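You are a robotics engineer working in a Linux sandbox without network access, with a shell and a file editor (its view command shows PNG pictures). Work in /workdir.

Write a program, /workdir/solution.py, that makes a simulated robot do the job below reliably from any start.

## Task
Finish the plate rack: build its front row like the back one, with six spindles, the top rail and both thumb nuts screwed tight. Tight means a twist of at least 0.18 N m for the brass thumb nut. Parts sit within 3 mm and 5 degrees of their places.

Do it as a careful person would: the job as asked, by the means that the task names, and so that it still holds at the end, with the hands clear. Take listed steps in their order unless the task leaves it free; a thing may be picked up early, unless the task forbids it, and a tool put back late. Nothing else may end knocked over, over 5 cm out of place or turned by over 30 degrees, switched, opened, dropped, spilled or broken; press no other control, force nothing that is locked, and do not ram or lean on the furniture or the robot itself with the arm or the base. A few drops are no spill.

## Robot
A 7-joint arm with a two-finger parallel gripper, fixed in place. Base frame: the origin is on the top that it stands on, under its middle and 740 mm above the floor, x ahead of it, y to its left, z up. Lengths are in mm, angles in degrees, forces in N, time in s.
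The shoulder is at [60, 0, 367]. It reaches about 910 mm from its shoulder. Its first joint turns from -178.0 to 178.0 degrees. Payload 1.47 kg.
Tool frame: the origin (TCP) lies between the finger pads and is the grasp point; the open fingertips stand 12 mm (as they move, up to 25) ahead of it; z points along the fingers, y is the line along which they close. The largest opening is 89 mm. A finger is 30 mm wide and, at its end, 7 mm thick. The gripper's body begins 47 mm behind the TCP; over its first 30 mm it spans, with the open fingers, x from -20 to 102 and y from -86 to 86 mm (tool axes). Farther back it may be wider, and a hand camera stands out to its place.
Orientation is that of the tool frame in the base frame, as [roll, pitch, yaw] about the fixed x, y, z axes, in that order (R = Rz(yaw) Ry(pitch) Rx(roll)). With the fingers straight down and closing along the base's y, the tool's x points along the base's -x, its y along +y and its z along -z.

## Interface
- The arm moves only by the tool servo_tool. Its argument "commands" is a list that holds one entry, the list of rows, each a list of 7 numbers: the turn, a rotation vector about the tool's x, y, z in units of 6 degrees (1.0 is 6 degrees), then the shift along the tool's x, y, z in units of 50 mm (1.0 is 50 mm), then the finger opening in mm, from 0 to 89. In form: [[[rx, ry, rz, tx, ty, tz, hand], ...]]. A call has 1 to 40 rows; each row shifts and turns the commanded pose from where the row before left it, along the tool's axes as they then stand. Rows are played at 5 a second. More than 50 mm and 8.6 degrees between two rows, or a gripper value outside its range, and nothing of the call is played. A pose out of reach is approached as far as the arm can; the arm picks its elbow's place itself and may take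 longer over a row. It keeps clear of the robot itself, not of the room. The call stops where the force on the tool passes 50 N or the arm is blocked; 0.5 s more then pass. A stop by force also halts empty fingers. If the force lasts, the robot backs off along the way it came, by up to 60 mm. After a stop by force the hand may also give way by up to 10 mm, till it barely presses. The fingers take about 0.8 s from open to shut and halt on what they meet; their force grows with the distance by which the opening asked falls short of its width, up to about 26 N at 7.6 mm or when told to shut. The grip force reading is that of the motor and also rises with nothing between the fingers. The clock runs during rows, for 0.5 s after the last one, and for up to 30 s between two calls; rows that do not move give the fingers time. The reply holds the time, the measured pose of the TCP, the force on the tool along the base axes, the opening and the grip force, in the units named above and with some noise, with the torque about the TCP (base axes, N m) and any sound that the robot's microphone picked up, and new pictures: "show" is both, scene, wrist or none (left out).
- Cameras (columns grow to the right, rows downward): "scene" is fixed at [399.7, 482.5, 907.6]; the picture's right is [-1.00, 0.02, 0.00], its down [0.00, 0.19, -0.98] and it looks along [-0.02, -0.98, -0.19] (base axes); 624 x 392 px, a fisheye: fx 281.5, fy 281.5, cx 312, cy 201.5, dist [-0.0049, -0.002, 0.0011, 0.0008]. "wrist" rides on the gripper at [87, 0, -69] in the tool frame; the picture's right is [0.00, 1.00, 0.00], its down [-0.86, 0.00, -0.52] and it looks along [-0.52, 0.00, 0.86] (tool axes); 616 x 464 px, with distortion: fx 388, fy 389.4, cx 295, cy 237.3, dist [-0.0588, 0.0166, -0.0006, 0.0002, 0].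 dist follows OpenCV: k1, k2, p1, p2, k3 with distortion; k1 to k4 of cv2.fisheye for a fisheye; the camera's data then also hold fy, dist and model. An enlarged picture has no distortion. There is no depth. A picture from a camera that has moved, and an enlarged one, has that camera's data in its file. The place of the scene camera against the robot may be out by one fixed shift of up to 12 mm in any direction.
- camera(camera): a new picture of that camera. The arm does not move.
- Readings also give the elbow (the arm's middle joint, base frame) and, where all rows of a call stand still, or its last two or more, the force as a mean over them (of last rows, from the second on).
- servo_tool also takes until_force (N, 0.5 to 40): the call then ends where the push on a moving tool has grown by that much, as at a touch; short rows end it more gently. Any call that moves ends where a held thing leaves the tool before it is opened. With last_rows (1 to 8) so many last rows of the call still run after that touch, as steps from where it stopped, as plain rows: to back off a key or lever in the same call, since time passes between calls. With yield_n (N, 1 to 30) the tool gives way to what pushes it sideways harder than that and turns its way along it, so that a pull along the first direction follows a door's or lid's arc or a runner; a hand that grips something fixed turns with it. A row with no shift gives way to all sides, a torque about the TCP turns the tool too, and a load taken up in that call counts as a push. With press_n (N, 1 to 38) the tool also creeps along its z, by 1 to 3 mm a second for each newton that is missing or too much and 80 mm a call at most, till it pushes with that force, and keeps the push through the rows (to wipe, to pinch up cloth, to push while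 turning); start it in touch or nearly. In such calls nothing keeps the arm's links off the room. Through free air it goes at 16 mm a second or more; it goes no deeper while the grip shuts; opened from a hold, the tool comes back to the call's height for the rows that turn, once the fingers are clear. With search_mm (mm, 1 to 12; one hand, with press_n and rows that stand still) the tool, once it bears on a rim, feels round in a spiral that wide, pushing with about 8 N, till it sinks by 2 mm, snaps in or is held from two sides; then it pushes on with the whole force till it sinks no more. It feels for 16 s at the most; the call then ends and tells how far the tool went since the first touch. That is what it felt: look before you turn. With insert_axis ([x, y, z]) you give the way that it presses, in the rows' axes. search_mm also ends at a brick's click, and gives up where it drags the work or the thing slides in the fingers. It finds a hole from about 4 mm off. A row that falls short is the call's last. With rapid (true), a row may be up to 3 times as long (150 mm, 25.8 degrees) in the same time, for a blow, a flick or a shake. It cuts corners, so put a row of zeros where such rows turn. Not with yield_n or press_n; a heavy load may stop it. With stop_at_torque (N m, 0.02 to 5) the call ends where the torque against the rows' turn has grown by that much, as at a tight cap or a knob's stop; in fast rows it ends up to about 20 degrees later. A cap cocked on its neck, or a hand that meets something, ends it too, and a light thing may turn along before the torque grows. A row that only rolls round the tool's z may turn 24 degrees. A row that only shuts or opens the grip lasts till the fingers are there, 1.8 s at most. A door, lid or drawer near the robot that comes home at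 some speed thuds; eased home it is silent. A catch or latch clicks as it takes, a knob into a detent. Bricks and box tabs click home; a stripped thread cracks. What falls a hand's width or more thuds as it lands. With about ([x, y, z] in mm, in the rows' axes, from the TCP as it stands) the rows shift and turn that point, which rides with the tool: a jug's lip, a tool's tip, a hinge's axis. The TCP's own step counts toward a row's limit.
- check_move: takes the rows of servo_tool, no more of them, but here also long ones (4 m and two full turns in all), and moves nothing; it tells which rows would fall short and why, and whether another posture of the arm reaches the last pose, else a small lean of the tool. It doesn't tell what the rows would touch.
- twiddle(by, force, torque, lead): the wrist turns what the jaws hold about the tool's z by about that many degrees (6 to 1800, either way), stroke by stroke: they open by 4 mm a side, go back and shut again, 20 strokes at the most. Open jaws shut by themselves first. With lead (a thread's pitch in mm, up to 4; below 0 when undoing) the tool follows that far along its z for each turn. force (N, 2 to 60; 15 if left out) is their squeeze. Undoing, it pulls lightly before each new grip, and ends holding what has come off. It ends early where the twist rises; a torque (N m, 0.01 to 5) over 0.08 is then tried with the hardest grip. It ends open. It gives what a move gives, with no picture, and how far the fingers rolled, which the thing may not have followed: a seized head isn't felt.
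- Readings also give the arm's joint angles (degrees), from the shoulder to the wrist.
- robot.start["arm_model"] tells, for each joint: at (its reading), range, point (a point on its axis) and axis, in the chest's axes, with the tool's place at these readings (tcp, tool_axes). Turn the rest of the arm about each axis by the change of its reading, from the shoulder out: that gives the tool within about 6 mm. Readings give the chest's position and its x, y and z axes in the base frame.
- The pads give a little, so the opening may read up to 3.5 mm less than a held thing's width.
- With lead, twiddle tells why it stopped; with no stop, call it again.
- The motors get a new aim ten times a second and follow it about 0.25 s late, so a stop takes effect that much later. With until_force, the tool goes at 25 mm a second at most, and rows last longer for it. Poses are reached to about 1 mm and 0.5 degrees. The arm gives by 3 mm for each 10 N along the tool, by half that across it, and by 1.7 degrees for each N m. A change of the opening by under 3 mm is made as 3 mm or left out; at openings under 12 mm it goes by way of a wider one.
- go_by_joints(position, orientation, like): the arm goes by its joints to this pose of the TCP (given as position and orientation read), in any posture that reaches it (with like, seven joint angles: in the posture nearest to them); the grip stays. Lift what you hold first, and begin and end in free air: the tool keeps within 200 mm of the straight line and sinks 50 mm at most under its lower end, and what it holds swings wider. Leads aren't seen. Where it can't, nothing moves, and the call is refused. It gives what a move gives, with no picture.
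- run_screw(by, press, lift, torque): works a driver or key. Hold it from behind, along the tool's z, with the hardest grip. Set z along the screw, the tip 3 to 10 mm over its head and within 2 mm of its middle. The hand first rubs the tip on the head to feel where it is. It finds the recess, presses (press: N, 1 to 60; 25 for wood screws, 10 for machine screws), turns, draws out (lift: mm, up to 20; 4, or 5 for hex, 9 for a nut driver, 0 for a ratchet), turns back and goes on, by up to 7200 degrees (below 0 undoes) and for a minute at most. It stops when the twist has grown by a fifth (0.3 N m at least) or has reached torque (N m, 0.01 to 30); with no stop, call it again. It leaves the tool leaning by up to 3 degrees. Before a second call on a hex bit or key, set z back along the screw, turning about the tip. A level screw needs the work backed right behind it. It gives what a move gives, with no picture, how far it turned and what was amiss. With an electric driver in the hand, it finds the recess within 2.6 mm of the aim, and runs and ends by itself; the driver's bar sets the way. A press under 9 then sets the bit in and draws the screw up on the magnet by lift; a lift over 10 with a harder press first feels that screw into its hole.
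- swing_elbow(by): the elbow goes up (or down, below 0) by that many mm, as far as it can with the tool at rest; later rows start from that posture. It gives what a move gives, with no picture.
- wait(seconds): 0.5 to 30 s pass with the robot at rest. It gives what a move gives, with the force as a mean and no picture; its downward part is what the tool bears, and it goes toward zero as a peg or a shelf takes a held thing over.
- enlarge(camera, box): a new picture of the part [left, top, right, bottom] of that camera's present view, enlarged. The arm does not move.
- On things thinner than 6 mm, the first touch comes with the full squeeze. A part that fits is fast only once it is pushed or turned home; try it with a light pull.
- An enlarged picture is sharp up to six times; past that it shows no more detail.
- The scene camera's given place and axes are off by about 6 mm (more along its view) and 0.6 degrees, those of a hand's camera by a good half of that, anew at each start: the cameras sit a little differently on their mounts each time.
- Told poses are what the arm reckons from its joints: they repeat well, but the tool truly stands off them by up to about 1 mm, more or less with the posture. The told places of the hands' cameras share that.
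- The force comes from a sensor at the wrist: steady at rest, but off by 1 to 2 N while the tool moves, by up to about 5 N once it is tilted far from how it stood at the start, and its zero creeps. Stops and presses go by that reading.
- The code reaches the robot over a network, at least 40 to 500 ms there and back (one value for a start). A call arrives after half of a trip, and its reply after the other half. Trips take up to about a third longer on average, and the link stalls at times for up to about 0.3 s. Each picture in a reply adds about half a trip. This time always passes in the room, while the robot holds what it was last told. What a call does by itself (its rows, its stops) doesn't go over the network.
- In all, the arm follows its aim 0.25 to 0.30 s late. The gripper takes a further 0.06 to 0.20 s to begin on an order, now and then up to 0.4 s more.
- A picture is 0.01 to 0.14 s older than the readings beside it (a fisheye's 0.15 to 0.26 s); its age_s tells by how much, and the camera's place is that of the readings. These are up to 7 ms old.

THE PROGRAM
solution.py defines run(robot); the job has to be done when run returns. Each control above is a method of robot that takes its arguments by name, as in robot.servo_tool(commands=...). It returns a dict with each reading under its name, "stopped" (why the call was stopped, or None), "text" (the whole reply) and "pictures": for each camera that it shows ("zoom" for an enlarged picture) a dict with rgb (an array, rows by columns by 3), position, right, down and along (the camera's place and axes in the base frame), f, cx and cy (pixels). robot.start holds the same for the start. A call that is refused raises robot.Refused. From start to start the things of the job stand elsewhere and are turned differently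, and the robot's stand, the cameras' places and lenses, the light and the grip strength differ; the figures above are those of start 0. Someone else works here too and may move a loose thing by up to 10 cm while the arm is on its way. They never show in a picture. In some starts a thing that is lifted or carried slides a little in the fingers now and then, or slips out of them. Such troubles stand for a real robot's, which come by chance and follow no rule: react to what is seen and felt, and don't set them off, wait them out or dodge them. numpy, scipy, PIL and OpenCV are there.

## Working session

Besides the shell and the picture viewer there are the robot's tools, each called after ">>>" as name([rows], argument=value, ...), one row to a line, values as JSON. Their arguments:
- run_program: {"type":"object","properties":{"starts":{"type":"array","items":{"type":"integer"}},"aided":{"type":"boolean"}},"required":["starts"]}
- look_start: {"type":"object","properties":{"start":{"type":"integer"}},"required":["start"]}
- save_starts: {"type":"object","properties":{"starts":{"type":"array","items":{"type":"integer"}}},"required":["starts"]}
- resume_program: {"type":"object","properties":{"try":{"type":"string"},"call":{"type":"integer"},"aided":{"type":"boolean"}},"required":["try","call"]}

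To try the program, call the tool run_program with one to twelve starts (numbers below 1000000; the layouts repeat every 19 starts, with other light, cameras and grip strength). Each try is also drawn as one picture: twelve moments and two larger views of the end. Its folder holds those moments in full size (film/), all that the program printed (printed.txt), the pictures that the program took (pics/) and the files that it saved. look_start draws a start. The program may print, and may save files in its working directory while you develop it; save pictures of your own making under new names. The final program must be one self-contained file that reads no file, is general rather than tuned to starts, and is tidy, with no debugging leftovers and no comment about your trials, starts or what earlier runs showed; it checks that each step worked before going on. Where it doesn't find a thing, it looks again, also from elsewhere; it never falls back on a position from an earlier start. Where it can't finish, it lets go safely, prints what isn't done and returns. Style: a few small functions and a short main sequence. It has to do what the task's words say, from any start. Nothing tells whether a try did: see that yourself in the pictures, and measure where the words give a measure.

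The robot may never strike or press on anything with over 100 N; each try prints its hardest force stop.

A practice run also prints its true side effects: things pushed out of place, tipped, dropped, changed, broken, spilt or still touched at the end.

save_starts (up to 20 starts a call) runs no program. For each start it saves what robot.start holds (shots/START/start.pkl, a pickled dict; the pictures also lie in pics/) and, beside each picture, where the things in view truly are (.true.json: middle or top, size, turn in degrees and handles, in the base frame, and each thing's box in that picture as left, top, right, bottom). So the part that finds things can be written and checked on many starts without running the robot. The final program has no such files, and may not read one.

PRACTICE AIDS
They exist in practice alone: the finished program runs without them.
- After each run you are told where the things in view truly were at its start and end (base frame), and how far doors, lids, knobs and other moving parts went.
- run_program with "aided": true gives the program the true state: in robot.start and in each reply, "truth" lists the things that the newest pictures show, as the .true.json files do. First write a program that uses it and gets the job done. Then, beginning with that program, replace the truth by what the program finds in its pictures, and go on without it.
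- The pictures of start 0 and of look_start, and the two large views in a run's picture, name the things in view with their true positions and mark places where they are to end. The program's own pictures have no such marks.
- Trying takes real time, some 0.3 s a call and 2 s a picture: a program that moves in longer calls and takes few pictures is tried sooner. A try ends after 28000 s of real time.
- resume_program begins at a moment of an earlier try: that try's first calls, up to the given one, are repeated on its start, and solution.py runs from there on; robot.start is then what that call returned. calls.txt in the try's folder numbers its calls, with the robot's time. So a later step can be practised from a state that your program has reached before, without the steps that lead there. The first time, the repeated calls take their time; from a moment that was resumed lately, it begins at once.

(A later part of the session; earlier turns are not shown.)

```bash
cd /workdir; cat src/d_arm.py src/e_plan.py
```

```text
# ---------------------------------------------------------------- the arm

def yaw_of(tool):
    return heading(tool[:3, 1]) + 90


def twist_of(tool, near=0.0):
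    """Roughly the angle of the arm's last joint at a pose."""
    return near + wrapped(bearing(tool[:3, 3]) - yaw_of(tool) - near)


def route(a, b, step, twist=0.0):
    """Poses from a to b that swing round the robot and keep its last joint within range."""
    start, end = (np.array([radius(T[:3, 3]), bearing(T[:3, 3]), T[2, 3], 0.0]) for T in (a, b))
    end[3] = end[1] - start[1] - twist_of(b) + twist_of(a, twist)
    tilt = turn_of(inverse(upright((0, 0, 0), end[3]) @ a) @ b)
    length = np.linalg.norm((end - start) * (1, np.radians(max(start[0], end[0])), 1, 0))
    count = int(max(length / step, (abs(end[3]) + np.linalg.norm(tilt)) / 8)) + 1
    level = pose(-a[:3, 3]) @ a
    return [upright(polar(*place[:3]), place[3]) @ level @ pose(turn=tilt * share)
            for share in np.arange(1, count + 1) / count for place in [start + share * (end - start)]]


def camera_pose(picture):
    T = pose(picture["position"])
    T[:3, :3] = Rotation.from_matrix(np.column_stack([picture[k] for k in ("right", "down", "along")])).as_matrix()
    return T


class Arm:
    """The robot's controls in terms of poses; aim is the pose that its motors are told to hold.

    Of a part in the fingers, load is the kind, held the pose in the tool's frame and origin where
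    it came from; pattern is what a spindle's top last looked like, and slid whether it has moved."""

    def __init__(self, robot):
        self.robot, self.reading = robot, robot.start
        self.aim, self.opening = self.tool, 89.0
        self.mount = inverse(self.tool) @ camera_pose(robot.start["pictures"]["wrist"])
        self.correction = np.eye(4)
        self.load = self.held = self.origin = self.pattern = self.slid = None

    @property
    def tool(self):
        T = pose(self.reading["position"])
        T[:3, :3] = Rotation.from_euler("xyz", self.reading["orientation"], degrees=True).as_matrix()
        return T

    @property
    def part(self):
        return self.tool @ self.held

    def bringing(self, part):
        """The tool pose that brings the held part to a pose."""
        return part @ inverse(self.held)

    def rows(self, poses):
        steps = [inverse(a) @ b for a, b in zip([self.aim, *poses], poses)]
        return [[float(x) for x in (*turn_of(s) / 6, *s[:3, 3] / 50, self.opening)] for s in steps]

    def path(self, goals, step):
        poses = route(self.aim, goals[0], step, self.reading["joint angles"][6])
        return poses + [T for a, b in zip(goals, goals[1:]) for T in route(a, b, step)]

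    def can_reach(self, goals):
        poses = self.path(goals, 45)
        sparse = poses[::-(len(poses) // 40 + 1)][::-1]
        return "would fall short" not in self.robot.check_move(commands=[self.rows(sparse)])

    def play(self, poses, **options):
        """Runs through the poses; returns why the robot stopped early, or None."""
        for first in range(0, len(poses), 40):
            batch = poses[first:first + 40]
            self.reading = self.robot.servo_tool(commands=[self.rows(batch)], **options)
            stopped = self.reading["stopped"] or next((k for k in self.reading if "out of reach" in k), None)
            self.aim = self.tool if stopped else batch[-1]
            if "left the tool" in (stopped or "") or (self.opening == 0 and self.reading["opening"] < 5):
                self.load = None
                raise Trouble("the fingers are empty")
            if stopped:
                return stopped
        return None

    def move(self, *goals, step=40):
        """A move through free air, which ends at rest."""
        stopped = self.play(self.path(goals, step) + [goals[-1]] * 2)
        if stopped:
            raise Trouble(f"the arm was stopped: {stopped}")
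        error = inverse(self.aim) @ self.tool
        if np.linalg.norm(error[:3, 3]) > 1.8 or np.linalg.norm(turn_of(error)) > 0.8:
            self.aim = self.tool

    def place(self, goal, point=(0, 0, 0)):
        """A short move that is corrected until a point of the tool stands right over its goal."""
        self.move(goal, step=15)
        for _ in range(4):
            error = apply(goal, point) - apply(self.tool, point)
            if np.hypot(*error[:2]) < 0.4:
                break
            self.move(pose(error) @ self.aim)

    def lift(self, z):
        """Takes the held part straight to a height."""
        self.move(raised(self.aim, z - (self.aim @ self.held)[2, 3]), step=12)

    def feel_down(self, depth, force, step):
        """Goes straight down until it meets something; tells whether it did."""
        return bool(self.play(self.path([raised(self.aim, -depth)], step), until_force=force))

    def grip(self, opening):
        self.opening = opening
        self.play([self.aim] * 2)

    def release(self):
        self.load = None
        self.grip(min(self.reading["opening"] + 14, 89))

    def screw(self, angle, torque):
        """Turns what lies between the fingers; tells whether it reached the torque, and how far they rolled."""
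        self.reading = self.robot.twiddle(by=angle, lead=THREAD_PITCH, torque=torque)
        self.aim, self.opening = self.tool, self.reading["opening"]
        return "rose to the torque" in (self.reading["stopped"] or ""), float(self.reading["fingers rolled"])

    def level_elbow(self):
        if abs(self.reading["joint angles"][2]) > 20:
            self.reading = self.robot.swing_elbow(by=300)

    def view(self, picture, opening=np.inf):
        told = camera_pose(picture)
        told[:3, 3] = (self.tool @ self.mount)[:3, 3]
        return View(picture, told, self.correction, opening)

    def look(self):
        return self.view(self.robot.camera(camera="wrist")["pictures"]["wrist"], self.reading["opening"])

    def zoom(self, point, size):
        """An enlarged picture, size mm wide, of a point that is in view."""
        lens = View(self.robot.start["pictures"]["wrist"], self.tool @ self.mount, self.correction)
        half = np.array([0.5, 0.375]) * np.clip(size * lens.scale(point), 104, 500)
        middle = np.clip(lens.project(point), half, lens.light.shape[::-1] - half)
        box = [int(x) for x in (*middle - half, *middle + half)]
        return self.view(self.robot.enlarge(camera="wrist", box=box)["pictures"]["zoom"])


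# ---------------------------------------------------------------- what is in the way

def box(frame, size):
    """The middle and the half size of a box that stands on a frame."""
    return frame @ pose(UP * size[2] / 2), np.array(size) / 2


class Kit:
    """What is known of the kit. Fitted parts are in the rack's frame, all else in the base frame.

    loose parts are ready to be taken, fallen ones are not, and suspect is where one may have gone."""

    def __init__(self, rack):
        self.rack, self.board, self.suspect = rack, rack, rack
        self.holders, self.loose, self.fallen = [], [], []
        self.retries, self.wound = 0, 0.0
        self.fitted = [(Spindle, pose((x, BACK, HOLE_FLOOR))) for x in ROW]
        self.fitted += [(Rail, pose((0, BACK, RAIL_TOP - RAIL_HEIGHT)))]
        self.fitted += [(Nut, pose((x, BACK, RAIL_TOP))) for x in (-POST, POST)]

    def parts(self, kind):
        return [T for k, T in self.loose if k is kind]

    def known(self, kind):
        return self.parts(kind) + [self.rack @ T for k, T in self.fitted if k is kind]

    def forget(self, part):
        self.loose = [(kind, T) for kind, T in self.loose if T is not part]

    def boxes(self):
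        rack = [((0, 0, 0), (340, 170, BASE_TOP))]
        rack += [((x, y, 0), size) for x in (-POST, POST) for y in (FRONT, BACK)
                 for size in ((22, 22, RAIL_TOP - RAIL_HEIGHT), (6, 6, STUD_TIP))]
        board = [((0, 0, TABLE - 99), (3000, 3000, 99)), ((0, -35, TABLE), (600, 320, -TABLE))]
        board += [((x, -35, 0), (8, 320, 12)) for x in (-297, 297)]
        board += [((x, -155, 0), (10, 48, RAIL_REST)) for x in (-84, 84)]
        return ([box(self.rack @ pose(place), size) for place, size in rack]
                + [box(self.board @ pose(place), size) for place, size in board]
                + [box(self.rack @ T, kind.size) for kind, T in self.fitted]
                + [box(T, kind.size) for kind, T in self.loose + self.fallen + [(Holder, T) for T in self.holders]])


def hand_balls(opening):
    """The hand as balls: x, y, z, radius, and the room that each should have."""
    fingers = [(x * (16 - r), side * (opening / 2 + r), z, r, 3) for side in (-1, 1) for x in (-1, -0.3, 0.3, 1)
               for z, r in ((21.7, 3.5), (14, 3.5), (2, 6.5), (-10, 6.5), (-22, 6.5))]
    body = ([(0, side * (opening / 2 + y), z, 14) for side in (-1, 1) for y in (12, 37) for z in (-50, -68, -85)]
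            + [(0, y, z, 32) for y in (-22, 22) for z in (-77, -100, -130)]
            + [(x, 0, z, 21) for x in (50, 87) for z in (-78, -92)]
            + [(-42, 0, z, 18) for z in (-95, -120)] + [(0, 0, z, 48) for z in (-170, -210, -247)])
    return np.array(fingers + [(*ball, 20) for ball in body])


def crowding(centres, radii, room, boxes):
    """A cost for each set of balls: 0 with room to spare, 10 where one touches a box."""
    worst = 0.0
    for middle, half in boxes:
        outside = np.maximum(abs((centres - middle[:3, 3]) @ middle[:3, :3]) - half, 0)
        gaps = np.sqrt(dot(outside, outside))[..., 0] - radii
        worst = np.maximum(worst, np.max(1 - gaps / room, -1))
    return 10 * worst ** 4


# ---------------------------------------------------------------- choosing poses

def posture(tools):
    """The wrist, the elbow and the last three joint angles at tool poses, with the elbow up."""
    fingers = tools[..., :3, 2]
    hub = tools[..., :3, 3] - HAND_LENGTH * fingers
    forearm = ahead = unit((tools[..., :3, 3] - SHOULDER) * (1, 1, 0))
    for _ in range(4):
        wrist = hub - WRIST_OFFSET * unit(forearm - fingers * dot(forearm, fingers))
        reach = wrist - SHOULDER
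        out, span = unit(reach * (1, 1, 0)) * np.sign(dot(reach, ahead)), np.sqrt(dot(reach, reach))
        corner = np.arccos(np.clip((FOREARM ** 2 + span ** 2 - UPPER_ARM ** 2) / (2 * FOREARM * span), -1, 1))
        slope = np.arctan2(reach[..., 2:], dot(reach, out)) - corner
        direct, forearm = (out * np.cos(a) + UP * np.sin(a) for a in (slope, slope - np.radians(FOREARM_KINK)))
    hinge = unit(np.cross(forearm, fingers))
    angles = (angle_about(forearm, np.cross(UP, out), hinge), angle_about(hinge, forearm, fingers),
              angle_about(fingers, hinge, -tools[..., :3, 1]))
    return wrist, wrist - FOREARM * direct, angles


def stretch(tools):
    """The wrist's distance from the shoulder, and how much of that is towards the TCP."""
    reach = posture(tools)[0] - SHOULDER
    return np.linalg.norm(reach, axis=-1), dot(reach, unit((tools[..., :3, 3] - SHOULDER) * (1, 1, 0)))[..., 0]


def within_reach(tool):
    """The pose, shifted towards the robot or away from it as far as the arm's reach asks."""
    for _ in range(5):
        span, ahead = stretch(tool)
        shift = max(np.clip(span, 200, 630) - span, 40 - ahead)
        tool = pose(shift * unit((tool[:3, 3] - SHOULDER) * (1, 1, 0))) @ tool
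    return tool


def strain(tools):
    """A cost that grows near the limits of the arm."""
    (span, ahead), (roll, bend, twist) = stretch(tools), posture(tools)[2]
    limits = [(span - 605) / 25, (230 - span) / 45, (50 - ahead) / 25, (35 - bend) / 18, (bend - 145) / 18,
              (abs(roll) - 110) / 30, (abs(twist) - 110) / 30]
    return np.sum(np.maximum(limits, 0) ** 4, 0) + 0.2 * (twist / 100) ** 2


def awkwardness(tools, kit, opening):
    """The strain, and a cost for an arm that comes near the kit or low down beside the board."""
    wrist, elbow, _ = posture(tools)
    balls = np.vstack([hand_balls(opening), [(0, 0, 0, 50, 20)] * 8])
    centres = in_world(tools, balls[:, :3])
    centres[..., -8:, :] = np.linspace(wrist, elbow, 8, axis=-2)
    local = apply(inverse(kit.board), centres)
    beyond = np.linalg.norm(np.maximum(abs(local[..., :2] - (0, -35)) - (300, 160), 0), axis=-1) + balls[:, 3] / 2
    exposed = np.max(np.minimum(beyond, 200 - local[..., 2] + balls[:, 3]), -1)
    plinth = crowding(centres, balls[:, 3], 25, [box(pose(PLINTH[0]), PLINTH[1])]) / 2
    return strain(tools) + crowding(centres, *balls[:, 3:].T, kit.boxes()) + plinth + (np.maximum(exposed, 0) / 90) ** 4


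def viewpoint(arm, target, away, twist=0.0, slant=0.0):
    """An easy tool pose from which the camera looks down at a point, about slant off the vertical."""
    options = []
    for extra in range(-32, 33, 8):
        tool = pointing_down((0, 0, 0), bearing(target) - twist, CAMERA_TILT + slant + extra)
        camera = tool @ arm.mount
        wanted = pose(target - away * camera[:3, 2] - camera[:3, 3]) @ tool
        tool = within_reach(wanted)
        options.append((strain(tool) + (extra / 24) ** 2 + (distance(tool, wanted) / 60) ** 2, tool))
    return min(options, key=lambda option: option[0])[1]


def turned(T, turns):
    return np.array([T @ upright((0, 0, 0), turn) for turn in turns])


def overhead(kit, tool):
    """A pose behind the tool, high enough to pass over the kit."""
    return within_reach(backed(tool, min(tool[2, 3] - kit.rack[2, 3] - CLEAR, 0) / tool[2, 2]))


def column(kit, tool, extra=0.0):
    """Poses straight above a tool pose, up to where the hand, and what hangs below it, clears the kit."""
    top = kit.rack[2, 3] + CLEAR + 60 * (1 + tool[2, 2]) + extra
    return [within_reach(raised(tool, height)) for height in np.linspace(0, max(top - tool[2, 3], 0), 5)[1:]]


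def passable(arm, kit, goals):
    """Whether the arm can go through these poses without the hand touching the kit."""
    balls = hand_balls(arm.opening)
    centres = in_world(np.array(arm.path(goals, 10)), balls[:, :3])
    return crowding(centres, *balls[:, 3:].T, kit.boxes()).max() < 9 and arm.can_reach(goals)


def choose_grasp(arm, kit, kind, part, goal):
    """The reachable grasp with the most room and a clear sight of the part that suits its goal, or None."""
    arm.grip(kind.opening)
    grips = np.array(kind.grips)
    grasps = turned(part, kind.symmetry)[:, None] @ grips
    hovers = raised(grasps, kind.hover)
    later = awkwardness(raised(turned(goal, kind.put_turns)[:, None] @ grips, 20), kit, kind.opening).min(0)
    sight = np.linspace((hovers @ arm.mount)[..., :3, 3], apply(part, UP * kind.size[2]), 16, axis=-2)
    skew = 3 * (1 + grips[:, 2, 2]) + 8 * abs(grips[:, 2, 1]) + (grips[:, 0, 3] / 40) ** 2
    depth = grips[:, 2, 3] + FINGERTIP * grips[:, 2, 2]
    cost = (awkwardness(grasps, kit, kind.opening) + awkwardness(hovers, kit, kind.opening) + later + skew
            + crowding(sight[..., :-2, :], 0, 10, kit.boxes()) / 3 + (depth - depth.min()) / 12 * (kind is Rail)).ravel()
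    for k in np.argsort(cost)[:min(120, np.sum(cost < 25))]:
        grasp, hover = grasps.reshape(-1, 4, 4)[k], hovers.reshape(-1, 4, 4)[k]
        if passable(arm, kit, [overhead(kit, hover), hover, grasp]):
            log('option', kind.name, np.sum(cost < cost[k]), round(cost[k], 2), 'r', radius(grasp[:3, 3]).round(), 'lean', np.degrees(np.arcsin(grasp[2, 0])).round(), 'roll', np.degrees(np.arcsin(grasp[2, 1])).round(), 'at', apply(inverse(part), apply(grasp, UP * FINGERTIP)).round(), 'span', stretch(grasp)[0].round(), np.round(posture(grasp)[2]))
            return grasp
    return None


def stand_off(kit, kind, goal):
    """Where a held part waits while it is measured: above its goal, or aside towards the rack's middle."""
    return goal @ pose(np.multiply(kind.stand_off, (1, np.sign(goal[:3, 1] @ kit.rack[:3, 1]), 1)))


def choose_put(arm, kit, goal):
    """The held part's goal, turned so that the hand has the most room there."""
    kind, goals = arm.load, turned(goal, arm.load.put_turns)
    tools = arm.bringing(np.array([[T, stand_off(kit, kind, T)] for T in goals]))
    swing = abs(posture(tools[:, 0])[2][2] - arm.reading["joint angles"][6])
    return goals[np.argmin(awkwardness(tools, kit, kind.size[1]).sum(1) + swing / 500)]


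def spindle_route(arm, kit, end):
    """Tool poses that carry an upright spindle to a pose: round the posts if the way is free, else over them."""
    start, held = arm.aim, arm.held
    (x0, y0, _), (x1, y1, _) = (apply(inverse(kit.rack), (T @ held)[:3, 3]) for T in (start, end))
    balls = np.array([(*apply(held, UP * z), 6, 8) for z in np.linspace(6, SPINDLE_LENGTH - 6, 14)])

    def passing(x, y):
        return pose((apply(kit.rack, (x, y, 0)) - (end @ held)[:3, 3]) * (1, 1, 0)) @ end

    for lane in (0, FRONT - 48):
        goals = [passing(np.clip(x0, -195, 195), lane), passing(x1, lane), end]
        tools = np.array(arm.path(goals, 8))
        if max(crowding(in_world(tools, balls[:, :3]), 6, 8, kit.boxes()) + awkwardness(tools, kit, 12)) < 6:
            return goals
    rise = [kit.rack[2, 3] + RAIL_TOP + NUT_HEIGHT + 14 - (T @ held)[2, 3] for T in (start, end)]
    log('HIGH ROUTE')
    return [raised(start, rise[0]), within_reach(raised(end, rise[1])), raised(end, rise[1] / 2), end]


def pinches(kind, part):
    """Ways to pinch a fallen part: its frames, the tool's poses, and how slight each hold is."""
    middle, ways = middle_of(kind, part), []
    for end in (1, -1) if kind is Spindle else (1,):
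        base = middle if kind is Rail else along(middle[:3, 3], end * middle[:3, 2])
        frames = turned(base @ pose(-UP * kind.size[2] / 2), kind.symmetry)
        for frame, waist, lean, roll in product(frames[abs(frames[:, 2, 1]) < 0.55], kind.waists,
                                                range(-60, 61, 15), (0, -12, 12) if kind is Rail else (0,)):
            roll += elevation(frame[:3, 1])
            tool = pointing_down(apply(frame, waist), heading(frame[:3, 1]) - 90, lean, roll)
            ways += [(frame, tool @ pose((side, 0, depth - FINGERTIP)),
                      (6 / depth) ** 2 + (side / 14) ** 2 + (roll / 25) ** 2 + (waist[0] / 70) ** 2)
                     for side in (-10, 0, 10) for depth in (3, 4.5, 6, 8, 11, 15)]
    return [np.array(values) for values in zip(*ways)]


def resting_places(kit, kind, part):
    """Poses in which to set a fallen part down, and a cost for each.

    A spindle goes into a free holder and the rail on its supports. A nut goes upright on the mat,
    or, if that is too far to turn it at once, on its edge over the hole of a holder."""
    free = [T for T in kit.holders if all(distance(T, other) > 20 for other in kit.parts(Spindle))]
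    if kind is Spindle:
        options = [(T, np.eye(4), 0.0) for T in free]
    elif kind is Rail:
        options = [(kit.board @ pose((0, -155, RAIL_REST + abs(tilt) / 4)), pose(turn=(tilt, 0, 0)), abs(tilt) / 8)
                   for tilt in (0, 15, -15)]
    elif elevation(part[:3, 2]) < -25:
        options = [(raised(T, HOLDER_TOP + 12), pose(turn=(0, tilt, 0)) @ pose(-UP * 10.5), (abs(tilt) - 90) / 8)
                   for T in free for tilt in (90, -90, 100, -100)]
    else:
        mat = [kit.board @ pose((x, -150, 10.5)) for x in (-250, -200, -140, 140, 200, 250)]
        options = [(raised(T, abs(tilt) / 10), pose(turn=(0, tilt, 0)) @ pose(-UP * 10.5), abs(tilt) / 8)
                   for T in mat if all(distance(T, other) > 40 for other in kit.parts(Nut)) for tilt in (0, 15, -15)]
    return (np.concatenate([turned(T, kind.symmetry) @ tilted for T, tilted, _ in options]),
            np.repeat([cost for *_, cost in options], len(kind.symmetry)))


def transfer(kit, kind, start, end):
    """Tool poses that take a held part up from one pose, turn it in free air and bring it down over another."""
    if kind is Rail:
        return [raised(start, 30), raised(end, 30)]
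    return column(kit, start, 0.8 * kind.size[2]) + column(kit, end, 0.8 * kind.size[2])[::-1]


def comes_through(kit, kind, held, goals):
    """Whether a part that is held so passes through these tool poses without catching on the kit."""
    tools = np.array([T for a, b in zip(goals, goals[1:]) for T in route(a, b, 6)])
    core = np.outer(np.linspace(-0.5, 0.5, 40), np.subtract(kind.size, min(kind.size)))
    return crowding(in_world(middle_of(kind, tools @ held), core), 4, 1, kit.boxes()).max() < 9


def choose_regrasp(arm, kit, kind, part):
    """For a fallen part: its frame, a grasp on it, and a more upright pose in which that grasp can leave it."""
    (frames, grasps, slight), (rests, rest_costs) = pinches(kind, part), resting_places(kit, kind, part)
    costs, options = slight + awkwardness(grasps, kit, arm.opening), []
    for k in np.argsort(costs)[:min(400, np.sum(costs < 14))]:
        puts = rests @ inverse(frames[k]) @ grasps[k]
        able = np.flatnonzero((puts[:, 2, 2] < 0.05) & (strain(puts) < 10))
        totals = costs[k] + rest_costs[able] + awkwardness(puts[able], kit, arm.opening)
        options += [(totals[j], k, rests[able[j]], puts[able[j]]) for j in np.argsort(totals)[:3] if totals[j] < 20]
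    log('regrasp options', np.sum(costs < 14), len(options))
    for total, k, rest, put in sorted(options, key=lambda option: option[0])[:150]:
        way = [grasps[k], *transfer(kit, kind, grasps[k], put)]
        if (comes_through(kit, kind, inverse(put) @ rest, way)
                and passable(arm, kit, [*column(kit, grasps[k])[::-1], *way, put])):
            log('regrasp', round(total, 1), round(costs[k], 1), round(slight[k], 1), 'leans', [round(float(np.degrees(np.arctan2(T[2, 0], -T[2, 2])))) for T in (grasps[k], put)], 'tip at', apply(inverse(frames[k]), apply(grasps[k], UP * FINGERTIP)), 'rest', apply(inverse(kit.rack), rest[:3, 3]), round(90 - elevation(rest[:3, 2])), np.round(posture(put)[2]))
            return frames[k], grasps[k], rest
    raise Trouble(f"the fallen {kind.name} is out of reach")
```

```bash
cd /workdir; cat src/f_steps.py src/g_handling.py
```

```text
# ---------------------------------------------------------------- looking round

def look_from(arm, tool):
    arm.move(tool)
    arm.level_elbow()
    return arm.look()


def survey(arm, centre, away=380):
    """Three views of the surroundings of a point."""
    around = upright(centre, bearing(centre))
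    return [look_from(arm, viewpoint(arm, apply(around, (x, y, 0)), away)) for x, y in ((-70, 0), (40, -85), (40, 85))]


def scan_for_rack(arm):
    arm.move(within_reach(raised(arm.aim, max(0, 500 - arm.aim[2, 3]))))
    start = np.clip(bearing(arm.aim[:3, 3]), -40, 40)
    for angle in start + np.array([0, -45, 45, -90, 90, 120, -120, 20, -20]):
        target = polar(480, angle, 60)
        for _ in range(3):
            rack, score = spot_rack(look_from(arm, viewpoint(arm, target, 560)))
            if score >= 10:
                return rack
            if score < 5 or not 200 < radius(rack[:3, 3]) < 800:
                break
            target = np.append(rack[:2, 3], 60)
    raise Trouble("the rack was not found")


def locate_rack(arm):
    """Finds the rack, and calibrates the camera on it from five sides.

    The marks are first told apart in each view by itself, and then by all views together."""
    for away in (340, 400, 290):
        rack = scan_for_rack(arm)
        views = [look_from(arm, viewpoint(arm, apply(rack, (0, -15, 100)), away, *side))
                 for side in ((-100, 0), (-90, -20), (0, 0), (90, -20), (100, 0))]
        sightings = [sighting(view, seen) for view in views for seen, score in [spot_rack(view)] if score >= 5]
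        if sum(len(marks) >= 6 for _, marks, _ in sightings) < 3:
            continue
        correction, rack, _ = calibrate(sightings, arm.correction, rack, 30)
        for view in views:
            view.pose = view.told @ correction
        sightings = [sighting(view, rack) for view in views]
        if sum(len(marks) >= 6 for _, marks, _ in sightings) < 4:
            continue
        correction, rack, misfit = calibrate(sightings, arm.correction, rack, 30)
        log('calib', [len(s[1]) for s in sightings], round(misfit, 2), correction[:3, 3], turn_of(correction))
        if misfit < 0.6:
            arm.correction = correction
            return Kit(rack)
    raise Trouble("the rack was not seen clearly")


def recheck_rack(arm, kit):
    """Measures the rack's place again, in case it has been shifted."""
    arm.opening = 89
    for twist in (0, -60, 60):
        view = look_from(arm, viewpoint(arm, apply(kit.rack, (0, 20, RAIL_TOP)), 300, twist))
        seen, score = spot_rack(view)
        for rack in [kit.rack] + ([seen] if score >= 5 else []):
            if rack[:3, 0] @ kit.rack[:3, 0] < 0:
                rack = rack @ upright((0, 2 * BACK, 0), 180)
            marks = sighting(view, raised(rack, kit.rack[2, 3] - rack[2, 3]))
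            log('recheck marks', len(marks[1]))
            if len(marks[1]) >= 5:
                _, rack, misfit = calibrate([marks], arm.correction, kit.rack, 0.001)
                log('recheck', len(marks[1]), round(misfit, 2), (inverse(kit.rack) @ rack)[:3, 3], turn_of(inverse(kit.rack) @ rack))
                if misfit < 0.8:
                    kit.rack = rack
                    return view
    raise Trouble("the rack was not found again")


def is_empty(views, mouth, size):
    """Whether any of the views shows a dark hole of radius size at a point."""
    return any(find_disc(view, mouth, size, -1, 3) is not None for view in views)


def take_stock(arm, kit):
    """Finds the holders, the spindles in them, the rail and the nuts."""
    holders, loose, all_views = [], [], []
    for side in (-1, 1):
        middle = kit.rack @ pose((side * 220, -40, 0))
        views = survey(arm, apply(middle, UP * 60))
        found = [T for T in find_level(views, middle, Holder) if np.all(abs(apply(inverse(middle), T[:3, 3])[:2]) < (65, 150))]
        holders += found[:3]
        loose += [(Spindle, T.copy()) for T in found[:3] if not is_empty(views, apply(T, UP * HOLDER_TOP), 7)]
        loose += [(Nut, T) for T in find_level(views, middle, Nut)[:1]]
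        all_views += views
    loose += [(Rail, T) for T in find_level(all_views, kit.rack @ pose((0, -100, RAIL_REST)), Rail)[:1]]
    log('stock', len(holders), [(k.name[:3], *apply(inverse(kit.rack), T[:3, 3]).round().tolist()) for k, T in loose])
    if len(holders) < 6:
        raise Trouble("the spindles' holders were not found")
    left, right = np.reshape([T[:3, 3] for T in holders], (2, 3, 3)).mean(1)
    kit.board = upright((*(left + right)[:2] / 2, kit.rack[2, 3]), heading(right - left)) @ pose((0, 5, 0))
    kit.holders, kit.loose = holders, loose


# ---------------------------------------------------------------- taking and placing

SHIFTS = [pose(p) for p in grid(*[np.arange(-9, 10, 1.5)] * 2).reshape(-1, 3)]
PROBES = [(0, 0), (0, 0), (1.2, 0), (-1.2, 0), (0, 0), (0, 1), (0, -1), (2.4, 0), (-2.4, 0), (0, 0), (4, 0), (-4, 0)]


def rise(arm, kit):
    arm.move(*column(kit, arm.aim))


def between_pads(held, kind):
    """The pose that a part takes as the pads centre it and square it up."""
    pinched = np.array([0, 0, kind.size[2] - 9])
    squared = pose(apply(held, pinched) * (1, 0, 1), np.degrees(np.cross(held[:3, 1], (0, np.sign(held[1, 1]), 0))))
    return squared @ pose(-held[:3, 3]) @ held @ pose(-pinched)


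def close_on(arm, kind, part, grasp, extra=0.0):
    """Comes straight down to a grasp, or up to extra beyond it until the fingertips touch, and grips."""
    arm.place(raised(grasp, min(kind.hover - 15, arm.aim[2, 3] - grasp[2, 3])))
    if arm.feel_down(arm.tool[2, 3] - grasp[2, 3] + extra, 5 if extra else 8, 2 if extra else 5):
        log('touched', arm.tool[2, 3] - grasp[2, 3])
        if arm.tool[2, 3] > grasp[2, 3] + 3:
            raise Trouble(f"the fingers met something on their way to the {kind.name}")
        arm.move(raised(arm.aim, 0.5))
    arm.grip(0)
    if abs(arm.reading["opening"] - kind.size[1]) > 3.5:
        raise Trouble(f"the fingers missed the {kind.name}")
    arm.load, arm.origin, arm.slid = kind, part, False
    arm.held = between_pads(inverse(arm.tool) @ part, kind)


def hover_over(arm, kit, kind, part, goal):
    """Brings the open hand over a part; returns the grasp that it then stands over."""
    grasp = choose_grasp(arm, kit, kind, part, goal)
    if grasp is None:
        raise Trouble(f"the {kind.name} is out of reach")
    arm.move(overhead(kit, raised(grasp, kind.hover)))
    arm.level_elbow()
    arm.move(raised(grasp, kind.hover))
    return grasp


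def take(arm, kit, kind, part, goal):
    """Measures a loose part from close by and grips it."""
    kit.forget(part)
    kit.suspect = part
    grasp = hover_over(arm, kit, kind, part, goal)
    part = part @ upright((0, 0, 0), angle_about(part[:3, 2], part[:3, 1], -grasp[:3, 1]))
    seen, support = refit([arm.look()], kind.outline, part, part @ SHIFTS, (2, 2, 0.02, 0.2, 0.05, 1))
    log('hover', kind.name, round(support, 2), (inverse(part) @ seen)[:3, 3])
    if support < 0.4:
        raise Trouble(f"the {kind.name} is not where it was")
    close_on(arm, kind, seen, seen @ inverse(part) @ grasp)


def see_gap(arm):
    return arm.zoom(apply(arm.tool, (3, 0, 0)), 75)


def see_length(arm):
    return arm.zoom(apply(arm.tool, UP * 115), 180)


def watch_spindle(arm):
    """A view of the finger gap; the held spindle is measured anew if it seems to have slid."""
    gap, before = see_gap(arm), arm.part
    changed = np.corrcoef(top_pattern(gap, before), arm.pattern)[0, 1] < 0.55
    slid = follow_top(gap, before) if changed else before
    if slid is not before:
        views = [gap, see_length(arm)]
        fits = [fit_outline(views, Spindle.outline, T, IN_HAND, 1.2) for T in (before, slid)] + [follow_tip(views, slid)]
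        best = np.argmax([share + bonus for (_, share), bonus in zip(fits, (0.07, 0.05, 0))])
        log('SLID', best, (inverse(before) @ slid)[:3, 3], np.round([f[1] * 100 for f in fits]), (inverse(before) @ fits[best][0])[:3, 3], truth_off(Spindle, fits[best][0]))
        if best:
            arm.held, arm.slid = inverse(arm.tool) @ fits[best][0], True
    arm.pattern = top_pattern(gap, arm.part)
    return gap


def feel_spindle(arm, kit):
    """Touches the base with the held spindle to learn how far it stands out, and looks for both its ends."""
    surface = kit.rack[2, 3] + BASE_TOP
    if arm.feel_down(arm.tool[2, 3] - surface - SPINDLE_LENGTH + 26, 4, 1.3):
        log('felt', round(surface - arm.part[2, 3], 1))
        arm.held = inverse(arm.tool) @ raised(arm.part, surface - arm.part[2, 3])
    arm.lift(surface + 14)
    views, moves = [see_gap(arm), see_length(arm)], slides(np.arange(-16, 16, 0.4), [0], [0])
    guess = arm.part @ moves[np.argmax(top_support(views[0], arm.part, moves))]
    fits = [fit_outline(views, Spindle.outline, arm.part, IN_HAND, 1.2), follow_tip(views, guess), follow_tip(views, arm.part)]
    seen = max(fits, key=lambda fit: fit[1])[0]
    log('felt spindle', np.round([f[1] * 100 for f in fits]), (inverse(arm.part) @ guess)[0, 3].round(1), (inverse(arm.part) @ seen)[:3, 3], truth_off(Spindle, seen))
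    arm.held, arm.pattern, arm.slid = inverse(arm.tool) @ seen, top_pattern(views[0], seen), False


def measure_spindle(arm, kit, doubtful):
    """Measures the held spindle; by touch as well if it has slid, is in doubt or is not seen clearly."""
    gap = watch_spindle(arm)
    views = [gap, arm.zoom(arm.part[:3, 3], 70)]
    seen, share = fit_outline(views, Spindle.outline, arm.part, IN_HAND, 2.0)
    log('held spindle', round(share, 2), end_support(views[1], seen[None], 0), (inverse(arm.part) @ seen)[:3, 3], truth_off(Spindle, seen))
    if doubtful or arm.slid or share < 0.5 or end_support(views[1], seen[None], 0) < 0.12:
        return feel_spindle(arm, kit)
    arm.held, arm.pattern = inverse(arm.tool) @ seen, top_pattern(gap, seen)


def measure_held(arm, kit, doubtful):
    """Measures the part in the fingers. Its height there is taken as known unless it has slid."""
    kind, guess = arm.load, arm.part
    if kind is Spindle:
        return measure_spindle(arm, kit, doubtful)
    views = [arm.zoom(apply(guess, UP * 10), 75) if kind is Nut else arm.look()]
    seen, share = refit(views, kind.outline, guess, arm.tool @ kind.slides @ arm.held, IN_HAND)
    if distance(seen, guess) < 3:
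        seen, share = fit_outline(views, kind.outline, guess, np.multiply(IN_HAND, (1, 1, 0.02, 1, 1, 1)))
    log('held', kind.name, round(share, 2), (inverse(guess) @ seen)[:3, 3], turn_of(inverse(guess) @ seen), truth_off(kind, seen))
    if share > 0.45:
        arm.held = inverse(arm.tool) @ seen


def measure_socket(arm, goal):
    """The goal, moved to where the camera shows its hole or stud."""
    if arm.load is Rail:
        return goal
    view = arm.zoom(apply(goal, UP * arm.load.sink), 50)
    seen, share = refit([view], arm.load.socket, goal, goal @ SHIFTS, (3, 3, 0.01, 0.01, 0.01, 0.01))
    log('socket', round(share, 2), (inverse(goal) @ seen)[:3, 3])
    return seen if share > 0.6 else goal


def lower_into(arm, goal, sink):
    """Lowers the held part straight onto its goal; tells whether it went all the way."""
    arm.place(arm.bringing(raised(goal, sink + 4)), arm.held[:3, 3])
    short = sink + 4
    for force in arm.load.pushes:
        met = arm.feel_down(short + 1 + force, force, 1.3)
        short = arm.part[2, 3] - goal[2, 3]
        log('lowered', arm.load.name, met, round(short, 1), arm.reading['ft_force'])
        if not 3 < short < sink - force / 3:
            break
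    return met and abs(short) < 3.5


def confirm(arm, kind, goal):
    """Backs off from a part that it has let go, and checks that it sits in its place."""
    arm.move(*[within_reach(raised(arm.aim, share * kind.hover)) for share in (0.5, 1)])
    top = UP * kind.size[2]
    view = arm.look() if kind is Rail else arm.zoom(apply(goal, top), 60)
    seen, share = refit([view], kind.outline, goal, goal @ SHIFTS, (2, 2, 0.3, 0.2, 0.2, 1))
    log('confirm', kind.name, round(share, 2), apply(seen, top) - apply(goal, top), truth_off(kind, seen))
    if share < 0.35 or np.linalg.norm(apply(seen, top) - apply(goal, top)) > 3.5:
        raise Trouble(f"the {kind.name} does not sit in its place")
    return seen


def seat(arm, kit, goal):
    """Brings the held part into its place from a pose nearby, feeling round it if it meets a rim."""
    kind = arm.load
    for attempt, probe in enumerate(PROBES):
        before = arm.held
        measure_held(arm, kit, attempt % 3 == 1)
        if distance(before, arm.held) < 5:
            goal = measure_socket(arm, goal)
            if lower_into(arm, goal @ pose((*probe, 0)), kind.sink):
                arm.release()
                return confirm(arm, kind, goal)
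        waiting = stand_off(kit, kind, goal)
        arm.lift(waiting[2, 3])
        arm.move(arm.bringing(waiting), step=12)
    raise Trouble(f"the {kind.name} does not go into its place")


def carry_spindle(arm, kit, place):
    """Carries a spindle to its hole, watching it on the way; returns its goal there."""
    arm.pattern = top_pattern(see_gap(arm), arm.part)
    for _ in range(8):
        goal = choose_put(arm, kit, place)
        waiting = stand_off(kit, Spindle, goal)
        arm.lift(waiting[2, 3])
        way, held = arm.path(spindle_route(arm, kit, arm.bringing(waiting)), 12), arm.held
        while way:
            watch_spindle(arm)
            if distance(held, arm.held) > 5:
                break
            count = 1 + sum(distance(T @ held, arm.aim @ held) < 35 for T in way[:12])
            arm.move(*way[:count], step=15)
            way = way[count:]
        else:
            return goal
    raise Trouble("the spindle keeps sliding")
```

```bash
cd /workdir; cat src/h_recovery.py src/i_job.py; cat dev/dbg.py; cat dev/build.sh dev/lg.sh; ls dev runs | head -150
```

```text
# ---------------------------------------------------------------- getting a lost part back

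def ring(arm, kit, point, size=None):
    """Views of a point from up to four sides: whole pictures, or enlarged ones that are size mm wide."""
    arm.opening, views = 89, []
    for side in ((0, 15), (-90, -25), (0, -25), (90, -25)):
        tool = overhead(kit, viewpoint(arm, point, 340 if size else 400, *side))
        if arm.can_reach([tool]):
            arm.move(tool)
            arm.level_elbow()
            views.append(arm.zoom(point, size) if size else arm.look())
    return views


def search(arm, kit, kind):
    """Looks for a part that is not accounted for: first where it was last, then all over the kit."""
    known, tried = [middle_of(kind, T) for T in kit.known(kind)], []
    places = [kit.suspect] + [kit.board @ pose((x, y, 0)) for y in (-50, -230, 110) for x in (-220, 220, 0)]
    for place in places:
        frame = upright((*place[:2, 3], kit.rack[2, 3]), 0)
        views = ring(arm, kit, apply(frame, UP * 40))
        guesses = spot_fallen(views, frame, kind, kit.boxes()) if len(views) > 1 else []
        log('search', kind.name, apply(inverse(kit.rack), frame[:3, 3]).round(), len(views), [apply(inverse(kit.rack), g[:3, 3]).round().tolist() for g in guesses[:4]])
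        for _ in range(2):
            guesses = [T for T in guesses if all(distance(T, other) > 20 for other in known + tried)]
            views = ring(arm, kit, guesses[0][:3, 3], max(kind.size) + 70) if guesses else []
            if len(views) > 1:
                part, share = fit_fallen(views, kind, guesses[0])
                if share > 0.47 and crowding(middle_of(kind, part)[None, :3, 3], 0, 2, kit.boxes()) == 0:
                    return part
                tried.append(guesses[0])
    raise Trouble(f"the {kind.name} was not found")


def set_down(arm, kit, rest):
    """Carries the held part over the kit to a resting place, feels it in and lets go."""
    kit.suspect = rest
    arm.move(*transfer(kit, arm.load, arm.aim, arm.bringing(rest)), step=20)
    for probe in PROBES[1:]:
        if lower_into(arm, rest @ pose((*probe, 0)), HOLDER_TOP):
            break
    arm.release()
    rise(arm, kit)


def set_right(arm, kit, kind, part):
    """Picks a fallen part up and sets it down more upright."""
    arm.grip(kind.size[1] + (4 if kind is Rail else 11))
    frame, grasp, rest = choose_regrasp(arm, kit, kind, part)
    arm.move(*column(kit, grasp)[::-1], raised(grasp, 25))
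    close_on(arm, kind, frame, grasp, 1.5)
    set_down(arm, kit, rest)


def recover(arm, kit, kind, goal):
    """Finds a missing part and, if need be, regrasps it until it can be taken to its goal."""
    for _ in range(5):
        kit.fallen = [entry for entry in kit.fallen if entry[0] is not kind]
        part = kit.suspect = search(arm, kit, kind)
        if elevation(part[:3, 2]) > (55 if kind is Rail else 84) and choose_grasp(arm, kit, kind, part, goal) is not None:
            return part
        try:
            set_right(arm, kit, kind, part)
        except Trouble:
            kit.fallen.append((kind, part))
            raise
    raise Trouble(f"the {kind.name} does not stay upright")


def let_go(arm, kit):
    """Frees the hand after a trouble: what it holds goes back to where it came from."""
    if arm.opening == 0:
        kit.suspect = arm.tool
    try:
        if arm.load:
            set_down(arm, kit, arm.origin)
    except Trouble as trouble:
        print(f"While putting a part back, {trouble}.")
    if arm.opening == 0:
        arm.release()
    rise(arm, kit)


# ---------------------------------------------------------------- the job

def next_part(arm, kit, kind, goal, near):
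    """The part to take next: a missing one if there is any, else the loose one nearest to a pose."""
    if len(kit.known(kind)) < 2 * kind.count and (kit.retries < 2 or not kit.parts(kind)):
        return recover(arm, kit, kind, goal)
    return min(kit.parts(kind), key=lambda T: distance(T, near))


def fit_spindle(arm, kit, x):
    """Sets a spindle into a hole, unless an earlier attempt has left one standing in it."""
    place = pose((x, FRONT, HOLE_FLOOR))
    goal, mouth = kit.rack @ place, apply(kit.rack, (x, FRONT, BASE_TOP - 0.5))
    views = ring(arm, kit, apply(goal, UP * 90), 240) if kit.retries else []
    filled = views and not is_empty(views, mouth, 6)
    if not filled or find_standing(views, goal) is None:
        log('HOLE', 'filled' if filled else 'free')
        near = kit.rack @ pose((np.sign(x) * 500, -10, 0))
        part = recover(arm, kit, Spindle, goal) if filled else next_part(arm, kit, Spindle, goal, near)
        take(arm, kit, Spindle, part, goal)
        seat(arm, kit, carry_spindle(arm, kit, goal))
    kit.fitted.append((Spindle, place))


def right_spindles(arm, kit):
    """Checks that the new spindles stand upright enough for the rail, and rights one that does not."""
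    recheck_rack(arm, kit)
    views = ring(arm, kit, apply(kit.rack, (0, FRONT, 100)))
    for goal in (kit.rack @ pose((x, FRONT, HOLE_FLOOR)) for x in ROW):
        spindle = find_standing(views, goal)
        if spindle is not None and elevation(spindle[:3, 2]) < 89.1:
            grasp = hover_over(arm, kit, Spindle, goal, goal)
            close_on(arm, Spindle, spindle, spindle @ inverse(goal) @ grasp)
            arm.move(grasp)
            arm.release()
            raise Trouble("a spindle leaned in its hole")


def put_on_top(arm, kit, kind, place):
    """Takes the rail or a nut up and over the rack and seats it."""
    recheck_rack(arm, kit)
    goal = kit.rack @ place
    take(arm, kit, kind, next_part(arm, kit, kind, goal, goal), goal)
    goal = choose_put(arm, kit, goal)
    arm.lift(arm.part[2, 3] + kind.hover)
    arm.move(overhead(kit, arm.aim), arm.bringing(stand_off(kit, kind, goal)), step=25)
    seen = seat(arm, kit, goal)
    kit.fitted.append((kind, pose(apply(inverse(kit.rack), seen[:3, 3]))))


def screw_down(arm, kit):
    """Screws the nut that was put on last down until it is tight, and then gives it a firm last twist."""
    nut, travel = kit.rack @ kit.fitted[-1][1], STUD_TIP - NUT_LEAD_IN - RAIL_TOP
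    tools = turned(pointing_down(apply(nut, UP * (FINGERTIP + 4)), 0), Nut.symmetry)
    tool = tools[np.argmin(awkwardness(raised(tools, 4), kit, Nut.opening) + (posture(tools)[2][2] / 60) ** 2)]
    arm.opening = Nut.opening
    arm.move(raised(tool, 34))
    for _ in range(6):
        arm.place(raised(tool, -min(kit.wound, travel)))
        tight, rolled = arm.screw(1800, TIGHT_TORQUE)
        kit.wound += rolled / 360 * THREAD_PITCH
        if tight:
            break
    else:
        raise Trouble("the thumb nut does not get tight")
    if kit.wound < 0.8 * travel:
        raise Trouble("the thumb nut jams before it is down")
    arm.place(raised(tool, -travel))
    arm.screw(240, FINAL_TORQUE)
    kit.wound = 0.0


def persist(arm, kit, step, *details):
    """Does a step and lifts the hand clear; after a trouble it frees the hand and tries again."""
    for kit.retries in range(ATTEMPTS):
        try:
            if kit.retries:
                recheck_rack(arm, kit)
            step(arm, kit, *details)
            return rise(arm, kit)
        except (Trouble, arm.robot.Refused) as trouble:
            print(f"Trouble: {trouble}.")
            log('TROUBLE', trouble, apply(inverse(kit.rack), arm.tool[:3, 3]).round(), odd_things())
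            let_go(arm, kit)
    raise Trouble(f"{ATTEMPTS} attempts failed")


def run(robot):
    steps = [("finding the parts", take_stock)]
    steps += [(f"spindle {k + 1}", fit_spindle, ROW[k]) for k in (2, 1, 0, 3, 4, 5)]
    steps += [("checking the spindles", right_spindles)]
    steps += [("the top rail", put_on_top, Rail, pose((0, FRONT, RAIL_TOP - RAIL_HEIGHT)))]
    for side, x in (("first", -POST), ("second", POST)):
        steps += [(f"putting on the {side} nut", put_on_top, Nut, pose((x, FRONT, STUD_TIP - NUT_LEAD_IN))),
                  (f"tightening the {side} nut", screw_down)]
    arm = Arm(robot)
    try:
        kit = locate_rack(arm)
        while steps:
            persist(arm, kit, *steps[0][1:])
            steps.pop(0)
        recheck_rack(arm, kit)
        print("The front row is built and both thumb nuts are tight.")
    except (Trouble, robot.Refused) as trouble:
        print(f"Stopped, because {trouble}. Not done: {', '.join(step[0] for step in steps)}.")


# ================================================================ development wrapper
import pickle, traceback
np.set_printoptions(precision=1, suppress=True, linewidth=200)
LOG, CALLS, STATE = [], [], {'truth': [], 'n': 0, 't': 0}
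NAMES = {'spindle': 'maple spindle', 'top rail': 'walnut top rail', 'thumb nut': 'brass thumb nut'}


def log(*a):
    LOG.append(f"[{STATE['n']} {STATE['t']:.0f}s] " + ' '.join(str(x) for x in a))


def truth_off(kind, T):
    c = apply(T, (0, 0, kind.size[2] / 2))
    ts = [t for t in STATE['truth'] if t['name'] == NAMES[kind.name]]
    if not ts: return ''
    t = min(ts, key=lambda t: np.linalg.norm(t['centre'] - c))
    return f"true-seen {t['centre'] - c} tilt {t['tilt']}"


def snapshot():
    def plain(v):
        if isinstance(v, type): return '@' + v.__name__
        if isinstance(v, (list, tuple)): return type(v)(plain(x) for x in v)
        if isinstance(v, dict): return {plain(a): plain(b) for a, b in v.items()}
        return v
    return plain(vars(STATE['kit'])) if 'kit' in STATE else None


def restore(robot, blob):
    import base64
    def live(v):
        if isinstance(v, str) and v[:1] == '@': return globals()[v[1:]]
        if isinstance(v, (list, tuple)): return type(v)(live(x) for x in v)
        if isinstance(v, dict): return {live(a): live(b) for a, b in v.items()}
        return v
    state, correction, mount = pickle.loads(base64.b64decode(blob))
    arm = Arm(robot); arm.correction = correction; arm.mount = mount
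    arm.opening = 0 if arm.reading['finger_force'] > 8 else arm.reading['opening']
    kit = Kit(state['rack']); vars(kit).update(live(state))
    return arm, kit


class Spy:
    def __init__(s, robot):
        s.robot, s.start, s.Refused = robot, robot.start, robot.Refused
        if 'wrist' not in s.start.get('pictures', {}):
            s.start = dict(robot.wait(seconds=0.5), pictures=robot.camera(camera='wrist')['pictures'])
        s.note('start', {}, s.start)

    def note(s, name, k, r):
        if r.get('truth'):
            STATE['truth'] = r['truth']
        STATE['t'] = r.get('time_s', STATE['t'])
        import sys
        f, who = sys._getframe(2), []
        while f and f.f_code.co_name != 'run':
            who.append(f.f_code.co_name); f = f.f_back
        CALLS.append(dict(n=STATE['n'], name=name, who=who, args={a: b for a, b in k.items() if a != 'commands'},
                          r={a: b for a, b in r.items() if a != 'pictures'}, kit=snapshot(),
                          pics={c: {a: b for a, b in p.items() if a != 'rgb'} for c, p in r.get('pictures', {}).items()}))
        odd = {a: str(b)[:150] for a, b in r.items() if a == 'heard' or ('out of reach' in a and name != 'swing_elbow') or 'rolled' in a or 'went since' in a}
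        if odd or (r.get('stopped') and ('until_force' not in k or 'left' in r['stopped'])) or name == 'twiddle':
            log('  !', name, who[:3], (r.get('stopped') or '')[:90], odd, r.get('position'), r.get('opening'), r.get('joint angles') if 'reach' in str(odd) else '')

    def __getattr__(s, name):
        def call(**k):
            r = getattr(s.robot, name)(**k)
            STATE['n'] += 1
            s.note(name, k, r)
            return r
        return call


_run, _Arm, _Kit = run, Arm, Kit


class Arm(_Arm):
    def __init__(s, robot):
        super().__init__(robot); STATE['arm'] = s


class Kit(_Kit):
    def __init__(s, rack):
        super().__init__(rack); STATE['kit'] = s


def odd_things():
    R = inverse(STATE['kit'].rack)
    return [(t['name'].split()[-1], apply(R, t['centre']).round().tolist(), round(wrapped(t['yaw'] + heading(R[:3, 0]))), t['tilt']) for t in STATE['truth'] if t['name'] in NAMES.values()
            and (t['tilt'] > 2 or 'spindle' not in t['name'] or min(abs(abs(apply(R, t['centre'])[0]) - 240), abs(apply(R, t['centre'])[1] + 60)) > 8)]


def run(robot):
    spy = Spy(robot)
    try:
        _run(spy)
    except Exception as e:
        log('EXC', traceback.format_exc()[-500:])
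        print(LOG[-1].strip().split('\n')[-1][:150])
    open('log.txt', 'w').write('\n'.join(LOG) + '\n')
    pickle.dump(dict(calls=CALLS, correction=STATE['arm'].correction, mount=STATE['arm'].mount, extra=STATE.get('extra')), open('calls.pkl', 'wb'))
    print('end', STATE['n'], STATE['t'])
#!/bin/sh
cd /workdir; cat src/*.py "$@" dev/dbg.py > solution.py; python -m py_compile solution.py && wc -l solution.py
#!/bin/sh
# usage: lg.sh run [pattern]
for d in /workdir/runs/$1*; do echo "== $d"; grep -E "${2:-SLID|EXC|Trouble|Error|!|HIGH|then|AFTER| at }" $d/log.txt | grep -v "twiddle" | cut -c1-${W:-200} | tail -${N:-14}; done
dev:
_resume.py
aided.py
base.py
body.pkl
build.sh
c_old.py
calls.py
cam.py
data.py
dbg.py
end.py
ends.py
exp_body.py
exp_drop.py
exp_held.py
exp_probe.py
exp_reach.py
exp_ring.py
exp_slid.py
exp_torque.py
finder.py
lg.sh
mont.py
moved.py
old.py
resume.py
show.py
src_v1
src_v2
src_v3
src_v4
src_v5
src_v6
src_v7
t1.py
t10.py
t11.py
t12.py
t13.py
t14.py
t15.py
t16.py
t17.py
t18.py
t19.py
t2.py
t20.py
t21.py
t22.py
t23.py
t3.py
t30.py
t31.py
t32.py
t33.py
t34.py
t35.py
t36.py
t37.py
t38.py
t4.py
t40.py
t41.py
t42.py
t43.py
t44.py
t45.py
t46.py
t47.py
t48.py
t49.py
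t5.py
t50.py
t51.py
t52.py
t53.py
t54.py
t55.py
t56.py
t57.py
t58.py
t59.py
t6.py
t60.py
t61.py
t62.py
t63.py
t64.py
t65.py
t7.py
t8.py
t9.py
top.pkl
tw.py
vis.py

runs:
002_start1
003_start6
004_start6
005_start6
006_start6
007_start7
008_start5
009_start0
009_start13
009_start8
009_start9
010_start6
011_start6
012_start6
013_start8
014_start6
015_start0
015_start11
015_start13
015_start17
015_start18
015_start4
015_start8
015_start9
016_start0
016_start1
016_start18
016_start2
016_start3
016_start9
017_start12
017_start16
017_start5
017_start7
018_start19
018_start20
018_start21
018_start27
018_start34
018_start37
019_start27
020_start27
021_start22
021_start23
021_start24
021_start25
022_start26
022_start28
022_start29
022_start30
023_start30
024_start31
```

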